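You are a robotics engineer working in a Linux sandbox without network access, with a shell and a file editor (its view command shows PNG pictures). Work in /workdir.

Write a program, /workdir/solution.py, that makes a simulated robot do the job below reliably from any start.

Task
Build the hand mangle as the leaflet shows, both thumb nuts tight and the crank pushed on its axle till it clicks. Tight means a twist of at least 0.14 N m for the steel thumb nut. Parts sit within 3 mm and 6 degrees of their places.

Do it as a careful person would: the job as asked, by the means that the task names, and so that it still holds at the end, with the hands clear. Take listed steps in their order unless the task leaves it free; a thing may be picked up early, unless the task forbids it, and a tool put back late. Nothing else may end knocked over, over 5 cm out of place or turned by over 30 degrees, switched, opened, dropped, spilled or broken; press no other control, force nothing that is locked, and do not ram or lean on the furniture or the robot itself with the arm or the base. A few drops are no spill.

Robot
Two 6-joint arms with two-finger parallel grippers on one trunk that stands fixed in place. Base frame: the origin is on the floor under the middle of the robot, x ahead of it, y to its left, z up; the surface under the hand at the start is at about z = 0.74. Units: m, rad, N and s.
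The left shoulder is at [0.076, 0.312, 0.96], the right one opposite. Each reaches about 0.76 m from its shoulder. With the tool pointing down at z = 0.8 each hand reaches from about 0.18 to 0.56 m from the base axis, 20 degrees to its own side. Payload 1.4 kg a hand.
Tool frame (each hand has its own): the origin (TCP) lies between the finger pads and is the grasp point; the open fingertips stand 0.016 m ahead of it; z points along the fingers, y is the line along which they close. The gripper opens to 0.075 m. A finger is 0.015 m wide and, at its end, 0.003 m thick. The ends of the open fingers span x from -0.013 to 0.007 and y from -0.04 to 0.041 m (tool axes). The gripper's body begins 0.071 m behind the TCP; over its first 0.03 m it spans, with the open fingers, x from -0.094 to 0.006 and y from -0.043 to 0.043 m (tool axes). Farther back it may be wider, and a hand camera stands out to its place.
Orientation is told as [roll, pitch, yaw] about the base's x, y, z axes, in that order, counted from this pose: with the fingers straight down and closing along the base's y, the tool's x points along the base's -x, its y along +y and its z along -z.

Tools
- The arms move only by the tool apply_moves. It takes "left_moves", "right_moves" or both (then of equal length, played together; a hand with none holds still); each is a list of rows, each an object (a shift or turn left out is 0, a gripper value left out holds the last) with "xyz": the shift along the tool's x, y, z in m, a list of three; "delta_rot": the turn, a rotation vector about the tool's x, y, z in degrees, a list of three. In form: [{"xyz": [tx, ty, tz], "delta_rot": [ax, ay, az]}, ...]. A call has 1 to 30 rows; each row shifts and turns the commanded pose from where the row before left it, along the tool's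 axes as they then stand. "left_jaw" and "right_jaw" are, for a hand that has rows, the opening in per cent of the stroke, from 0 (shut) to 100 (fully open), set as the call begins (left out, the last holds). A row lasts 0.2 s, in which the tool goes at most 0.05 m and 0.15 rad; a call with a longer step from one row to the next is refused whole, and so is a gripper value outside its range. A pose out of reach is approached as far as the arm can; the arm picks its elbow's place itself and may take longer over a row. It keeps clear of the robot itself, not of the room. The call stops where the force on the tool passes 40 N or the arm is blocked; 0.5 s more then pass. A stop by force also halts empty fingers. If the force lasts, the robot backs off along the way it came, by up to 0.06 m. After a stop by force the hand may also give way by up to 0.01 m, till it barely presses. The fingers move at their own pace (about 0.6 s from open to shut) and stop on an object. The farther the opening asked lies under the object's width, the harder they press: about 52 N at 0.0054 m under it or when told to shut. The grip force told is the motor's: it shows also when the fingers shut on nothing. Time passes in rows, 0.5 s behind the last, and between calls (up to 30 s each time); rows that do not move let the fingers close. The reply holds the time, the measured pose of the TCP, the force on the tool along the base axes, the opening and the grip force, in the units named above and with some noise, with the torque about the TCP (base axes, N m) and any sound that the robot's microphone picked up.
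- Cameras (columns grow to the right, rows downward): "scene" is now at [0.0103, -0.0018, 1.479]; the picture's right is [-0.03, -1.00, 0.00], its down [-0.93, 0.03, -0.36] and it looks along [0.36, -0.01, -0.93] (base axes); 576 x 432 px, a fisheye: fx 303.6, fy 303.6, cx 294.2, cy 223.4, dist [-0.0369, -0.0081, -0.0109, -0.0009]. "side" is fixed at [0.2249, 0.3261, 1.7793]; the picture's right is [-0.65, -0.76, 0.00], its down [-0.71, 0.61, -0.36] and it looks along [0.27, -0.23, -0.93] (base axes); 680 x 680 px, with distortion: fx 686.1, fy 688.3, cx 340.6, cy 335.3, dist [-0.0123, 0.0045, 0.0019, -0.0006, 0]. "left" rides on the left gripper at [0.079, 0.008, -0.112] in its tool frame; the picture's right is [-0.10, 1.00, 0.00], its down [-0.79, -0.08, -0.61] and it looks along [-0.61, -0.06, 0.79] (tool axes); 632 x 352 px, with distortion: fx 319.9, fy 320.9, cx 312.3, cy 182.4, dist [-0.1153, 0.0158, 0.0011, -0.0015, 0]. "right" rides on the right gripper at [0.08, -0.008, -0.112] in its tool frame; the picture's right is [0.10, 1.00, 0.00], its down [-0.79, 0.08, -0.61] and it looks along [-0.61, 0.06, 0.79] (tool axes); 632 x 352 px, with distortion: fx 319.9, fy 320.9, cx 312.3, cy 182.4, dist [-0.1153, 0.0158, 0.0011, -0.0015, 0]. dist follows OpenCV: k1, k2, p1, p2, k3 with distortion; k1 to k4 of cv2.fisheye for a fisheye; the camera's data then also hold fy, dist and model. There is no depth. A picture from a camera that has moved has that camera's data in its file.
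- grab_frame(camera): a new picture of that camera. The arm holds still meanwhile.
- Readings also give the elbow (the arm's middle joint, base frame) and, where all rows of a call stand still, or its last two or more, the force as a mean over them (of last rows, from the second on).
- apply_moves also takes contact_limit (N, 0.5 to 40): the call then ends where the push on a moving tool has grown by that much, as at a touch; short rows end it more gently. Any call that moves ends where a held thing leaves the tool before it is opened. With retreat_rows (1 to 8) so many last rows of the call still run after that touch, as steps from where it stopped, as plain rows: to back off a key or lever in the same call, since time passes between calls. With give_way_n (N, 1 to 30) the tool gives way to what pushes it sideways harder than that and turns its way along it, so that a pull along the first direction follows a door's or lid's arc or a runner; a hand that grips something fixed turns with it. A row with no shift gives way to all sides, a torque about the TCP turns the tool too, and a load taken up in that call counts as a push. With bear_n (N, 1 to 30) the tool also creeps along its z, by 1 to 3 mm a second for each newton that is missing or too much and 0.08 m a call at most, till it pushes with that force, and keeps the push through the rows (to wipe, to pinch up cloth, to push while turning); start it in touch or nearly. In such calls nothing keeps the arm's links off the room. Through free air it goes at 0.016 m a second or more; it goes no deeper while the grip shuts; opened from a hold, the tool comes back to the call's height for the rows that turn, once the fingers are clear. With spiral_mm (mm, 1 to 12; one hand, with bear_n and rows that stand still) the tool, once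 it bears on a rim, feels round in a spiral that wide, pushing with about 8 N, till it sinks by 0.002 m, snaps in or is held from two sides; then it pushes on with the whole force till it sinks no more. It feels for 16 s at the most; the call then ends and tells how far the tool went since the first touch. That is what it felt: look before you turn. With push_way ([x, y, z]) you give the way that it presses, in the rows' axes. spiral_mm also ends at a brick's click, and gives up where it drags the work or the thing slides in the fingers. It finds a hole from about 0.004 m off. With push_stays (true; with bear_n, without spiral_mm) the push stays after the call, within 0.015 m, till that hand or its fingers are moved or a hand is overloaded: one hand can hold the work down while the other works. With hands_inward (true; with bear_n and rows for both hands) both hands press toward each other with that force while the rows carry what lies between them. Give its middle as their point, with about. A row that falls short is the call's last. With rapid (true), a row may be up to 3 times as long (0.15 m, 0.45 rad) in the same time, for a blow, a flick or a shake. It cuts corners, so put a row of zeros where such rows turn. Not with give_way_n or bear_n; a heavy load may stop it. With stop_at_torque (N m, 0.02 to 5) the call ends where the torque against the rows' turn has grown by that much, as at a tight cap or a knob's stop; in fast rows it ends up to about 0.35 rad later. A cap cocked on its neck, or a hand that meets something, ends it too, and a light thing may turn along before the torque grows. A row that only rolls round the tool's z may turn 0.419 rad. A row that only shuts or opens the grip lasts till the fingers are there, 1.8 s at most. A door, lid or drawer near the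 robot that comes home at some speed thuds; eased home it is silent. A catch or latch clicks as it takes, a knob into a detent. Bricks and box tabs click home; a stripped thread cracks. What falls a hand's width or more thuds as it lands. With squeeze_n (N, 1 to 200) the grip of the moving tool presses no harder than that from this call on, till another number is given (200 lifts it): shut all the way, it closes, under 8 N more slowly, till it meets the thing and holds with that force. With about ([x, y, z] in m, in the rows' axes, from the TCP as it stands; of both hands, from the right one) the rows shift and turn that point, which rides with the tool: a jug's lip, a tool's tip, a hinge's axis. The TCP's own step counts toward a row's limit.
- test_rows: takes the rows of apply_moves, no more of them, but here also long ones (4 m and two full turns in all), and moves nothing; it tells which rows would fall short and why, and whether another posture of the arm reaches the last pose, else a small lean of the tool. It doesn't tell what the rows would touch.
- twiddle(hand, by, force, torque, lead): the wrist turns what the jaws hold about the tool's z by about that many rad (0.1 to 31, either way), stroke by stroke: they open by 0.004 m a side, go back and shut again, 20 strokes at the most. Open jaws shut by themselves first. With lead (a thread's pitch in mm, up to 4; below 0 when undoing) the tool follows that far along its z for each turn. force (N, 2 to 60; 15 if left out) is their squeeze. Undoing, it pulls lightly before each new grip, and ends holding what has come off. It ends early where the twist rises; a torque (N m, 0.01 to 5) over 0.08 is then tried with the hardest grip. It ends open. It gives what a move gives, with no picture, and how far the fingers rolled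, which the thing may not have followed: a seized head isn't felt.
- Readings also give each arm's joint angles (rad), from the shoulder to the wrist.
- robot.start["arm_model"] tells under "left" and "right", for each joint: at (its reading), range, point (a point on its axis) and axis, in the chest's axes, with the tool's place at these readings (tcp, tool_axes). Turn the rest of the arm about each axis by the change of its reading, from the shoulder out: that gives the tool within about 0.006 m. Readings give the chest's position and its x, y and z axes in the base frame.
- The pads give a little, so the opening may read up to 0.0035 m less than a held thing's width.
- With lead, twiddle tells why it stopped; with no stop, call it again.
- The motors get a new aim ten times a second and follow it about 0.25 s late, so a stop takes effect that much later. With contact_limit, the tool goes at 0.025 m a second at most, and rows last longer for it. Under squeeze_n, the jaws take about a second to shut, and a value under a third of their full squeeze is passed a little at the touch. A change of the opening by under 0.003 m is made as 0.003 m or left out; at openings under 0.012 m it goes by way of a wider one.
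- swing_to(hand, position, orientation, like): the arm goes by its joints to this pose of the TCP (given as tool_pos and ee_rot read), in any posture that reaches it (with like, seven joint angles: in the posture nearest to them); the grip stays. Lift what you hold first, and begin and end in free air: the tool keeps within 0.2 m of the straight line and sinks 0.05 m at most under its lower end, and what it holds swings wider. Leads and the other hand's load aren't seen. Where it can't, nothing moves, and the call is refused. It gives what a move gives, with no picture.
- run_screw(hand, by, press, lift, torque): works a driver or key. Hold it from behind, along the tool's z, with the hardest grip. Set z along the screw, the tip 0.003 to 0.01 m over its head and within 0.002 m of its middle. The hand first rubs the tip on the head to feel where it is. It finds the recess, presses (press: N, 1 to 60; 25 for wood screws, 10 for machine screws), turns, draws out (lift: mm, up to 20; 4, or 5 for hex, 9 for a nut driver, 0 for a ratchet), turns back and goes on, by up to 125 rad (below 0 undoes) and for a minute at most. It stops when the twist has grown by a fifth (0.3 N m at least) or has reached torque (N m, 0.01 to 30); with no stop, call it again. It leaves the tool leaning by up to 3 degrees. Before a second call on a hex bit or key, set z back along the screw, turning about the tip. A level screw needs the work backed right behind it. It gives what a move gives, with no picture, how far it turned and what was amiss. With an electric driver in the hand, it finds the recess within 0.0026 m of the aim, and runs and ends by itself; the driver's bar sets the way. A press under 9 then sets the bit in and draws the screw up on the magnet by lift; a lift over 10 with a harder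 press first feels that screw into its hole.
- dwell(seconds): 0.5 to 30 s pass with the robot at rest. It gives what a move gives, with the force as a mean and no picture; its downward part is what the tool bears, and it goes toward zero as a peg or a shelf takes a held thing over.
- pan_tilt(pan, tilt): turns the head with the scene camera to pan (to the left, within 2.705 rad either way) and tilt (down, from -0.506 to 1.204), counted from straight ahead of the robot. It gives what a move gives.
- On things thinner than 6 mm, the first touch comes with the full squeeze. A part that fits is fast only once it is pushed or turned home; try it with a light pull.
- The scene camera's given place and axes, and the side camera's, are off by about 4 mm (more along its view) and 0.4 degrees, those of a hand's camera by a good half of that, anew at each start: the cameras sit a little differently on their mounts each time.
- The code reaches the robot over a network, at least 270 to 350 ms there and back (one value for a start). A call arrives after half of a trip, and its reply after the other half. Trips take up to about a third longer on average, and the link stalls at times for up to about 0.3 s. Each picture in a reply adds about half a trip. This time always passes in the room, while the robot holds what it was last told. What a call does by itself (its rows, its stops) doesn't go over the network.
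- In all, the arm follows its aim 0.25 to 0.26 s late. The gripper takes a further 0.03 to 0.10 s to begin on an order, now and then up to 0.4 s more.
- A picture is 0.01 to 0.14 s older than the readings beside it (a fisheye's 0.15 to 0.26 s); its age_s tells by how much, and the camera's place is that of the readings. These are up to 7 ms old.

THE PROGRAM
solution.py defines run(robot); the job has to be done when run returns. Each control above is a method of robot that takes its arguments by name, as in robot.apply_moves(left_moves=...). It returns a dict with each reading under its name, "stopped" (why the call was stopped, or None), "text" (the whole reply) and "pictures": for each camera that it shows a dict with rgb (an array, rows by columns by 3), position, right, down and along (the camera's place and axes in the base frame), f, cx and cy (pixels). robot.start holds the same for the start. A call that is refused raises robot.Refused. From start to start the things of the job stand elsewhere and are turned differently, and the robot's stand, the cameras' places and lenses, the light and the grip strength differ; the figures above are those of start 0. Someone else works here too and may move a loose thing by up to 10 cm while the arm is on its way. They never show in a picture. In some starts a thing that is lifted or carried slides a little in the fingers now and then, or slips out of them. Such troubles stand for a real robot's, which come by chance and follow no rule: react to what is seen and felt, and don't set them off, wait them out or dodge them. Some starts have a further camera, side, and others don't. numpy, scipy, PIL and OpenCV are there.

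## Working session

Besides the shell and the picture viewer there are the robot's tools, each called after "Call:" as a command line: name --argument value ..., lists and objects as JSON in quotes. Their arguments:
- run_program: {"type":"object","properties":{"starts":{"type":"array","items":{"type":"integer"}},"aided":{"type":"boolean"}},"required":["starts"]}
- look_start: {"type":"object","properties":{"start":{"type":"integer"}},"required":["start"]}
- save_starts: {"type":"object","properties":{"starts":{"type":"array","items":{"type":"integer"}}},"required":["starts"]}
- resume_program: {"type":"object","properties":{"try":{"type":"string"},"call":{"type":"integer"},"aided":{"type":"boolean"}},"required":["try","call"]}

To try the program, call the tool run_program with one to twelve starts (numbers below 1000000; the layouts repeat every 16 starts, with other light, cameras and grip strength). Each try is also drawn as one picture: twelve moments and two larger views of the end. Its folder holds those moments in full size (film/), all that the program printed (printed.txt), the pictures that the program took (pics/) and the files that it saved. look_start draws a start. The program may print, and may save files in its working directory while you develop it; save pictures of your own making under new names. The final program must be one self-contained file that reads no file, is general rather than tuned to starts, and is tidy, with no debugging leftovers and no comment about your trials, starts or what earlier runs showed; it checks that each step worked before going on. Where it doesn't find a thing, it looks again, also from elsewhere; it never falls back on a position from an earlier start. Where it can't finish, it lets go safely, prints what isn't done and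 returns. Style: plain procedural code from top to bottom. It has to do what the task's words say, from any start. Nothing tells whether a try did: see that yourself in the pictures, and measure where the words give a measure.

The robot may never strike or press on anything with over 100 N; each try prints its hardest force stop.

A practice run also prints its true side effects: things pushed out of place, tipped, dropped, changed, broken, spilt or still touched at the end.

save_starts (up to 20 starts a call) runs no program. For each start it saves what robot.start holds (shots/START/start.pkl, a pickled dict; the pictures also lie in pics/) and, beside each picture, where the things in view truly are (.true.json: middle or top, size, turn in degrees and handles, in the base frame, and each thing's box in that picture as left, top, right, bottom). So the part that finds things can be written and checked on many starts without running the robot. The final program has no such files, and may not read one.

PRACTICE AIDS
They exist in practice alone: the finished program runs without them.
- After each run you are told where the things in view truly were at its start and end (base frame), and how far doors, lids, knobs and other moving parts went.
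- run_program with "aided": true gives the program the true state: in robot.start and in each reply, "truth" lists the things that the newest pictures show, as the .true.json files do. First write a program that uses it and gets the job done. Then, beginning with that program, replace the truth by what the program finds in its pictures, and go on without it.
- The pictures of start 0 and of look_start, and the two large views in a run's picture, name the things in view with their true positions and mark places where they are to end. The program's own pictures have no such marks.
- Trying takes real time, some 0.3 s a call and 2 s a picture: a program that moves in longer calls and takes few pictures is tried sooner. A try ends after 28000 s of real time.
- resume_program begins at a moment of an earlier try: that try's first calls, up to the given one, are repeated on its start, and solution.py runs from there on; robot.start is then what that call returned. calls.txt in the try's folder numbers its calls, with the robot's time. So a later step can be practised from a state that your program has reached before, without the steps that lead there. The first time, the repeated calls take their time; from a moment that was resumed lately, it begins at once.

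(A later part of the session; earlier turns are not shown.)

```bash
cd /workdir && wc -l src/*.py dev/harness.py dev/x_second.py dev/mock.py && cat dev/x_second.py
```

```text
   154 src/a_geometry.py
   174 src/b_shapes.py
   168 src/c_belief.py
   359 src/d_seeing.py
   333 src/d_spotting.py
   399 src/e_moving.py
   289 src/f_planning.py
    62 src/g_start.py
   192 src/h_handling.py
    77 src/i_pressing.py
   102 src/i_screwing.py
   292 src/j_building.py
    63 src/k_run.py
   145 dev/harness.py
    55 dev/x_second.py
    62 dev/mock.py
  2926 total


_drag_board = drag_board


def drag_board(robot, goal, tolerance):
    DEV['homing'] = goal is not WORK
    mark('drag' if goal is WORK else 'home', step=0 if goal is WORK else 99)
    r = _drag_board(robot, goal, tolerance)
    robot.grab_frame(camera='scene')
    return r


def run(robot):
    try:
        whole(Spy(robot))
    except TimeUp:
        pass
    except Exception:
        say(traceback.format_exc())
        if DEV.get('mock'):
            raise


def whole(robot):
    R = resume() if RESUME else dict(what='begin')
    if R['what'] == 'begin':
        begin(robot.start)
        failed = prepare(robot)
        if failed:
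            return say('FAILED', failed)
    if R['what'] == 'drag':
        persist(robot, 2, drag_board, WORK, .006)
    step = R.get('step', 0)
    while step < len(SEATS):
        kind = SEATS[step][0]
        mark('step', step=step)
        if kind == 'apron':
            for name in [n for n in built_in() if KINDS[n] == 'nut'] * 2:
                persist(robot, 2, tighten, name)
            mark('step', step=step)
        if kind == 'crank' and 'upper_roller' not in built_in():
            break
        if not persist(robot, 4, try_step, step):
            say('GAVE UP', step)
            step = max(step, 11) if kind != 'pan' else step
        step += 1
    if 'crank' in built_in() and R['what'] != 'home':
        mark('crank', step=len(SEATS))
        persist(robot, 2, press_crank)
        view(robot, middle('crank'), .2, ['right'])
        say('crank', true_of('crank'), true_of('upper_roller'))
    persist(robot, 2, drag_board, world['home'], .005)
    persist(robot, 2, clear_away)
    mark('end')
```

```bash
cd /workdir && cat src/k_run.py src/j_building.py src/i_screwing.py
```

```text
# ---------------------------------------------------------------- the job

WORK = inv(at(420, 28, 751) @ turn(EZ, -6 * DEG))  # where the robot stands on the board while it builds


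def clear_away(robot):
    for hand in SIDE:
        park(robot, hand)
    return True


def prepare(robot):
    """Finds the kit, lays the parts so that they ride along, and draws the board within reach. Returns what failed."""
    play(robot, {hand: between([arm['q'], raised(arm['q'], .1), park_pose(hand)], np.r_[.5, np.linspace(1, 2, 14), 2, 2])
                 for hand, arm in arms.items()})
    if not find_board(robot):
        return 'the work board was not found'
    persist(robot, 2, survey)
    for _ in range(2):
        persist(robot, 2, find_all)
        for name in sorted(loose(), key=lambda name: -shape_of(name)['radius']):
            persist(robot, 6, gather, name, stand() @ inv(WORK))
    if len(things) < len(KINDS):
        return 'not all parts were found'
    world['home'] = stand()
    if not persist(robot, 3, drag_board, WORK, .006):
        return 'the work board could not be drawn within reach'




def next_job():
    """The first thing of the leaflet that is not done: its words, its action and that action's arguments."""
    nuts = sorted((name for name in built_in() if KINDS[name] == 'nut'), key=lambda name: name in world['run_down'])
    for step, (kind, seat) in enumerate(SEATS):
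        for name in nuts if kind == 'apron' else []:
            if name not in world['tight']:
                return 'tightening the thumb nut', tighten, name
        if not filling(step):
            return 'putting in the ' + kind.replace('_', ' '), try_step, step
    return None if world['clicks'] else ('pressing the crank home', press_crank)


def build(robot):
    """Follows the leaflet. Returns what failed."""
    tries = collections.Counter()
    while job := next_job():
        tries[job] += 1
        if tries[job] > 12:
            return job[0] + ' failed; the steps after it are not done'
        if job[1] is try_step and tries[job] in (5, 9):
            persist(robot, 2, check_below, job[2])
        else:
            persist(robot, 1, *job[1:])


def run(robot):
    begin(robot.start)
    failed = prepare(robot) or build(robot)
    if world['home'] is not None and not persist(robot, 3, drag_board, at(x=8) @ world['home'], .012):
        print('The work board is not back in its place.')
    persist(robot, 3, clear_away)
    print(f'Not done: {failed}.' if failed else 'The mangle is built.')
# ---------------------------------------------------------------- putting a part in its seat

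GUIDE = dict(lower_bearing='frame', lower_roller='lower_bearing', upper_roller='frame', upper_bearing='frame',
             buffer='upper_bearing', crank='upper_roller')
GIVE = .12 * MM  # how far the readings run on for each newton of push
LEAN_IN = dict(pan=4 * DEG, upper_bearing=7 * DEG)  # parts whose edges are not chamfered enter with one edge first
NUDGES = grid(np.arange(-14, 15), np.arange(-14, 15)) * .3 * MM


def seat_of(step):
    """The step's seat, shifted as the parts that guide it are."""
    kind, seat = SEATS[step][0], own_pose('base') @ SEATS[step][1]
    shifts = []
    for name in built_in():
        nominal = own_pose('base') @ things[name]['seat']
        if KINDS[name] == GUIDE.get(kind) and nominal[1, 3] * seat[1, 3] > -.002:
            V = move(nominal, shape_of(name)['V'])
            point = np.clip(seat[:3, 3], V.min(0), V.max(0))
            shifts.append(move(own_pose(name) @ inv(nominal), point) - point)
    return shift(np.mean(shifts or [np.zeros(3)], axis=0) * [1, 1, kind == 'crank']) @ seat


def seating(name, step, plan, gap=0):
    """The tool pose at which the held part is so far before its seat; a leaning part has its low edge nearer the middle."""
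    kind = KINDS[name]
    T = carrying(name, seat_poses(kind, seat_of(step)), plan['goal'], EY if kind == 'crank' else AXIS.get(kind))
    lean = about(seat_of(step)[:3, 3], turn(EY, plan['lean']))
    return shift(-way_in(kind) * gap - np.sign(plan['lean']) * .003 * EX) @ lean @ T


def leading_points(name, T):
    """The points of a held part, in the tool, that lead when the tool is at T."""
    kind = KINDS[name]
    V = move(own_pose(name), shape_of(name)['V'])
    ahead = move(T, V) @ way_in(kind)
    return V[ahead > ahead.max() - .008]


def gap_left(name, step, plan):
    T = seating(name, step, plan)
    return -miss(plan['hand'], T, leading_points(name, T)).mean(0) @ way_in(KINDS[name])


def waiting_pose(name, step, plan):
    """A roomy place from which the held part can come before its guides."""
    hand, kind = plan['hand'], KINDS[name]
    offsets = grid([0, -.008, .008], [.026, .04, .055, .07]) @ [EX, -way_in(kind)]
    T = shift(offsets) @ seating(name, step, plan, ENTRY[kind] * MM)
    room = np.minimum(joints(hand, T, False)[1], .05)
    return T[(clearance(T, laden_balls(hand), obstacles(hand), .022) + room - .05 * np.abs(offsets).sum(1)).argmax()]


def watch(robot, name, step, plan):
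    """Has the free hand look on from where it stays out of the way. Returns the hands that see the part."""
    hand, other = plan['hand'], OTHER[plan['hand']]
    entry, seated = seating(name, step, plan, ENTRY[KINDS[name]] * MM), seating(name, step, plan, plan['drop'])
    stations = joints(hand, np.array([tool(hand), entry, seated, seated @ at(z=-60)]))[0]
    target = move((entry + seated) / 2 @ own_pose(name), shape_of(name)['mid'])
    score, q = vantage(other, name, target, insight(imagined(hand, tool(hand)), name),
                       obstacles(other) + [body for q in stations for body in arm_zone(hand, q)])
    if score < 5:
        return [hand]
    look_from(robot, other, q)
    return [hand, other]


def line_up(robot, name, step, plan, nudge):
    """Brings the held part just before its guides, again and again until the pictures show it in line.
    Returns how far it is off the way to its seat."""
    hand, way = plan['hand'], way_in(KINDS[name])

    def in_line(tolerance):
        T = seating(name, step, plan)
        return np.linalg.norm(np.cross(miss(hand, T, leading_points(name, T)) - nudge, way), axis=1).max() < tolerance * MM

    for count in range(4):
        for again in range(3):
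            glide(robot, hand, run_up(hand, shift(nudge) @ seating(name, step, plan, (ENTRY[KINDS[name]] + 6) * MM), way, .012))
            if in_line(.6 + .2 * (count + again)):
                break
        if not check_grip(robot, name, plan['eyes']):
            raise Stopped('the part does not look right')
        if in_line(.8 + .25 * count):
            break
    T = seating(name, step, plan)
    return miss(hand, T, leading_points(name, T)).mean(0)


def best_lean(name, step, plan):
    """Toward which side a part had best lean as it enters; 0 if it need not, or cannot."""
    kind = KINDS[name]
    if kind not in LEAN_IN:
        return 0
    leans = np.array(BOTH) * LEAN_IN[kind]
    T = np.array([[seating(name, step, dict(plan, lean=lean), (ENTRY[kind] + gap) * MM) for gap in (-3, 20)] for lean in leans])
    score = ease(plan['hand'], T, np.full((2, 2), plan['width']), surroundings([name]))
    return leans[(score - .1 * strain(plan['hand'], T[:, 0])).argmax()] * (score.max() > 0)


def slide_in(robot, name, step, plan):
    """Sets a leaning part on the rim of its guide, slides it till its low edge meets the guide's wall, and rights it."""
    hand, entry, side = plan['hand'], ENTRY[KINDS[name]] * MM, np.sign(plan['lean']) * EX
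    point = leading_points(name, tool(hand)).mean(0)
    play(robot, {hand: pushing(hand, at(z=-(gap_left(name, step, plan) - entry) / MM - 1) @ tool(hand), -1.5 * EZ, point, .002)})
    play(robot, {hand: pushing(hand, shift(.005 * side) @ tool(hand), 2 * side - 2 * EZ, point, .001)})
    plan['lean'] = 0
    T = seating(name, step, plan, min(gap_left(name, step, plan), entry - .002))
    play(robot, {hand: pushing(hand, T, side - 2.5 * EZ, point, .003)})


def sink(robot, name, step, plan, end):
    """Moves the held part into its guides, pressing where it sticks. Returns how far from end it stays."""
    hand, way = plan['hand'], way_in(KINDS[name])
    entry, force, gap = ENTRY[KINDS[name]] * MM, 0, gap_left(name, step, plan)
    least, more = gap, 1.5 if KINDS[name] in SQUEEZE else 4
    for _ in range(20):
        inside = gap < entry - .004
        if gap < end + .001 or force > (3 if inside else 1) * more:
            break
        advance = .001 if force else min(gap - end + .001, .03 if inside else gap - entry + .007)
        T = seating(name, step, plan, gap - advance) if inside else shift(way * advance) @ tool(hand)
        play(robot, {hand: pushing(hand, T, force * way, leading_points(name, T).mean(0))})
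        gap = gap_left(name, step, plan)
        progress, least = least - gap, min(least, gap)
        force = 0 if progress > (.002 if force else advance - .003 - .3 * advance * inside) and progress > .001 else force + more
    return gap - end + GIVE * force


def insert(robot, name, step, plan):
    """Brings a held part into its guides, as far as the fingers can follow. Where it does not go in,
    the next try is at the likeliest place left."""
    hand, kind = plan['hand'], KINDS[name]
    way, entry = way_in(kind), ENTRY[kind] * MM
    across = np.array([EX, np.cross(EX, way)])
    fits = np.exp(-(np.linalg.norm(NUDGES[:, None] - NUDGES, axis=2) / .0012) ** 4)
    chance = np.exp(-.5 * (NUDGES ** 2).sum(1) / .0013 ** 2)
    world['intent'] = hand, plan['goal']
    travel(robot, hand, joints(hand, waiting_pose(name, step, plan))[0])
    plan['eyes'] = watch(robot, name, step, plan)
    world['intent'] = hand, plan['goal']
    check_grip(robot, name, plan['eyes'])
    jams = 0
    for count in range(8):
        score, drop = seat_ease(hand, kind, seating(name, step, plan)[None], np.array([plan['width']]), surroundings([name]))
        if score[0] < -.7:
            raise Stopped('the part has slid too far')
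        end = plan['drop'] = drop[0]
        plan['lean'] = best_lean(name, step, plan) if count % 3 < 2 else 0
        off = across @ line_up(robot, name, step, plan, NUDGES[(fits @ chance).argmax()] @ across)
        if plan['lean']:
            slide_in(robot, name, step, plan)
        left = sink(robot, name, step, plan, end)
        for _ in range(2):
            if .0025 < left < entry - end - .005:
                straight(robot, hand, seating(name, step, plan, min(end + left + .008, entry - .003)), .004)
                jolt(.6)
                check_grip(robot, name, plan['eyes'])
                left = sink(robot, name, step, plan, end)
        if kind in SQUEEZE:
            check_grip(robot, name, plan['eyes'])
            left = gap_left(name, step, plan) - end
        jams += left < entry - end - .005 and kind != 'crank'
        if left < np.clip(entry - end - .005, .0025, .003 if kind == 'crank' else .005) or jams > 1:
            return True
        chance *= 1 - .8 * fits[np.linalg.norm(NUDGES - off, axis=1).argmin()]
        jolt(.6)
        straight(robot, hand, shift(way * (gap_left(name, step, plan) - entry - .012)) @ tool(hand), .008)
    return False


def displacement(name):
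    """How far a built-in part is from its seat, at most. Nuts and crank may still be on their way along stud and axle."""
    V, kind = telling_points(name) * (KINDS[name] != 'crank'), KINDS[name]
    off = move(own_pose(name), V) - move(own_pose('base') @ things[name]['seat'], V)
    leniency = dict(nut=[1, 1, .15], crank=[1, .15, 1], bar=[.8, .8, .6]).get(kind, 1)
    return np.linalg.norm(off * leniency, axis=1).max()


def sits(robot, name, eyes, sigma):
    """Looks whether a part is in its seat, from further places while a doubt is left."""
    pictures = [look(robot, hand) for hand in eyes]
    while True:
        if KINDS[name] == 'crank':
            choose(pictures, name, turns(EY, 36))
            pictures = [digest(pic) for pic in pictures]
        match, amount = confirm(pictures, name, sigma)
        if match > .4 and amount > 15 and displacement(name) < .0025:
            return True
        if len(pictures) > 3:
            return match > .3 and displacement(name) < .0032
        known = sum(insight(pic, name) for pic in pictures)
        options = {hand: vantage(hand, name, middle(name), known, obstacles(hand)) for hand in SIDE}
        hand = max(options, key=lambda hand: options[hand][0])
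        look_from(robot, hand, options[hand][1])
        pictures.append(look(robot, hand))


def release(robot, name, step, plan):
    """Lets a part go in its guides and looks whether it sits."""
    hand, kind = plan['hand'], KINDS[name]
    stays = gap_left(name, step, plan) * (kind in ('nut', 'crank'))
    T = seating(name, step, plan) @ own_pose(name)
    let_go(robot, hand, plan['width'] + RELEASE_WIDER)
    put(name, shift(-way_in(kind) * stays) @ T, spread(1, 15), seat=SEATS[step][1] @ inv(seat_of(step)) @ T)
    jolt(.6)
    if not sits(robot, name, plan['eyes'], np.array([2, 2, 3 + plan['drop'] / MM / 2, 60, 60, 60]) * 1e-3):
        things[name]['seat'] = None
    return things[name]['seat'] is not None


def next_part(robot, step):
    """The part for a step, if it can be found: of two, the one that lies more to the seat's side."""
    kind, seat = SEATS[step]
    names = [name for name in KINDS if KINDS[name] == kind and name not in built_in()]
    found = [name for name in names if name in things or find(robot, name)]
    return max(found, key=lambda name: middle(name) @ [-.2, np.sign(seat[1, 3]), 0], default=None)


def try_step(robot, step):
    """One attempt at a step of the leaflet. Tells whether it is done."""
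    name = next_part(robot, step)
    if name is None:
        return False
    plan = direct_plan(name, step)
    kind, seat = SEATS[step]
    if plan['score'] < .45 and restage(robot, name, step) or plan['score'] < -1:
        return False
    if kind == 'upper_bearing':
        make_room(robot, np.sign(seat[1, 3]))
    if name not in things or not pick(robot, name, plan):
        return False
    world['clicks'] = 0
    if not insert(robot, name, step, plan):
        raise Stopped('does not go in')
    if kind == 'nut':
        start_thread(robot, step, plan)
    return release(robot, name, step, plan)


def check_below(robot, step):
    """Looks whether the parts that a step builds on are still in their seats."""
    kind, seat = SEATS[step]
    below = [other for other, _ in SEATS[:step] if other != kind][-1:]
    for name in built_in():
        if KINDS[name] in below and things[name]['seat'][1, 3] * seat[1, 3] > -.002:
            if not sits(robot, name, [view(robot, middle(name), .2)['hand']], spread(3, 60)):
                things[name]['seat'] = None
    return True


def in_jig(name):
    return name in JIG_PLACES and np.linalg.norm(middle(name) - move(JIG_PLACES[name], shape_of(name)['mid'])) < .025


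def lies_well(name, later):
    """Whether a thing lies flat on the board, where it will ride along and can be taken afterwards."""
    T, (x, y, z) = own_pose(name), middle(name) / MM
    flat = move(T, shape_of(name)['V'])[:, 2].min() > -.002 and np.abs(T[2, :3]).max() > .99
    rolls = KINDS[name] in ('nut', 'buffer') and abs(T[2, 2]) < .9
    inside = BOARD_X[0] + 8 < x < BOARD_X[1] - 12 and BOARD_Y[0] + 8 < y < BOARD_Y[1] - 8
    others = {other for other in loose() if not in_jig(other)}
    in_the_way = any(handle_plan(hand, later, others - {name})['score'] < min(.6, .8 * handle_plan(hand, later, others)['score']) for hand in SIDE)
    return flat and inside and not rolls and not in_the_way and max(pick_table(hand, name, later)[0].max() for hand in SIDE) > .4


def gather(robot, name, later):
    """One attempt to have a thing lie well on the board. Tells whether nothing more is to be done for it."""
    if name not in things and not find(robot, name) or in_jig(name) or lies_well(name, later):
        return True
    steps = [step for step, (kind, seat) in enumerate(SEATS) if kind == KINDS[name]]
    return not restage(robot, name, steps[-int(middle(name)[1] < 0)], later)


def recover(robot):
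    """Frees the hands after a stop, each time in another way."""
    for count in range(7):
        shun()
        with contextlib.suppress(robot.Refused, *TROUBLES):
            return free_hands(robot, count > 3)


def persist(robot, attempts, action, *arguments):
    """Repeats an action until it tells of success."""
    for _ in range(attempts):
        try:
            if action(robot, *arguments):
                return True
        except (robot.Refused, *TROUBLES):
            recover(robot)
    return False


# ---------------------------------------------------------------- the thumb nuts

LEAD = 1 * MM / (2 * np.pi)
TIGHT = .22
NOTCH = 2 * np.pi / 48
NUT_GRIP = at(z=13) @ DOWN @ turn(EY, -14 * DEG) @ shift(-PINCH_AT * EZ)  # the wrist stands over the stud


def wind(robot, hand, centre, sense):
    """Turns a held nut about its stud, clockwise for sense 1, as far as the wrist goes, pressing it down lightly."""
    angles = np.arange(1, 30 if sense > 0 else 16) * NOTCH
    path, room = joints(hand, about(centre, turn(-EZ * sense, angles)) @ tool(hand))
    path = path[np.minimum.accumulate(room + (angles < .2)) > .08]
    play(robot, {hand: ahead_of(hand, path)[0] + pressing(hand, path, -2.5 * EZ)})


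def start_thread(robot, step, plan):
    """Turns a nut back to find the thread, and then on."""
    park(robot, OTHER[plan['hand']])
    for sense in (-1, 1):
        wind(robot, plan['hand'], seat_of(step)[:3, 3], sense)
    plan.update(goal=tool(plan['hand']), eyes=[plan['hand']])


def nut_height(name):
    """How far a nut is above its seat."""
    return own_pose(name)[2, 3] - things[name]['seat'][2, 3]


def stroke_poses(hand, name):
    """The tool poses of the longest clockwise stroke that a hand can make on a nut."""
    centre = (own_pose('base') @ things[name]['seat'])[:3, 3] + max(nut_height(name), 0) * EZ
    T = shift(centre) @ turn(-EZ, np.arange(48) * NOTCH) @ NUT_GRIP
    q, room = joints(hand, T)
    order = np.argsort(-SIDE[hand] * q[:, 5])
    runs = np.split(order, np.flatnonzero(np.diff(room[order] > .08)) + 1)
    return T[max(runs, key=lambda run: len(run) * (room[run[0]] > .08))]


def stroke(robot, hand, name, fine):
    """One stroke on a nut: a long one under a light grip, or a short slow one under a firm grip.
    Returns how far it turned, and whether the twist rose to that of a tight nut."""
    arm = arms[hand]
    path = joints(hand, stroke_poses(hand, name))[0]
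    now, first = np.abs(path[:, 5] - arm['q'][5]).argmin(), fine * (len(path) // 2)
    glide(robot, hand, between(path, np.linspace(now, first, abs(now - first) + 2)))
    set_jaws(robot, hand, 0, 4, squeeze_n=30 if fine else 16)
    if not .019 < arm['opening'] < .027:
        things[name]['seat'] = None
        raise Stopped('no nut between the fingers')
    path, began, resisted = between(path, first + np.linspace(0, 2.6, 29)) if fine else path[1:], arm['q'][5], False
    press = pressing(hand, path, -2 * EZ * (nut_height(name) > .005))
    press[-3:] = 0
    try:
        play(robot, {hand: ahead_of(hand, path)[0] + press}, stop_at_torque=TIGHT)
    except Stopped as stop:
        if any(word in str(stop) for word in ('held back', 'blocked', 'passed its limit')):
            raise
        resisted = True
    turned = abs(arm['q'][5] - began)
    if not resisted:
        play(robot, {hand: [relax(hand)]})
    set_jaws(robot, hand, .024 + OPEN_WIDER)
    regain_aim(robot, hand)
    sunk = np.clip(turned * LEAD, 0, max(nut_height(name), 0))
    put(name, shift(-sunk * EZ) @ own_pose(name), np.array([.5, .5, .7, 10, 10, 10]) * 1e-3, seat=things[name]['seat'])
    return turned, resisted


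def tighten(robot, name):
    """Runs a nut down and turns it till it is tight. Tells whether it is."""
    hand = 'left' if middle(name)[1] > 0 else 'right'
    T = stroke_poses(hand, name)
    hover(robot, hand, T[len(T) // 2], .024)
    T = stroke_poses(hand, name)
    arms[hand]['busy'] = True
    arrive(robot, hand, T[len(T) // 2])
    fine, total = nut_height(name) < .002 and name in world['run_down'], 0
    for count in range(26):
        turned, resisted = stroke(robot, hand, name, fine)
        total += turned
        if fine and resisted:
            break
        fine = resisted or not fine and total > 45
        if count % 3 == 2:
            jolt(.5)
            look(robot, hand)
    let_go(robot, hand, .024 + OPEN_WIDER)
    arms[hand]['busy'] = False
    jolt(.7)
    for other in built_in():
        if KINDS[other] in ('bar', 'buffer', 'nut'):
            unsettle(other, np.array([.3, .3, 1.5, 15, 15, 3]) * 1e-3)
    confirm([look(robot, hand)], name, np.array([1, 1, 4, 20, 20, 20]) * 1e-3)
    if total > 1:  # this may have eased the other nut
        world['tight'].clear()
    if fine and resisted and nut_height(name) < .0035:
        world['tight'].add(name)
        world['run_down'].add(name)
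    return name in world['tight']
```

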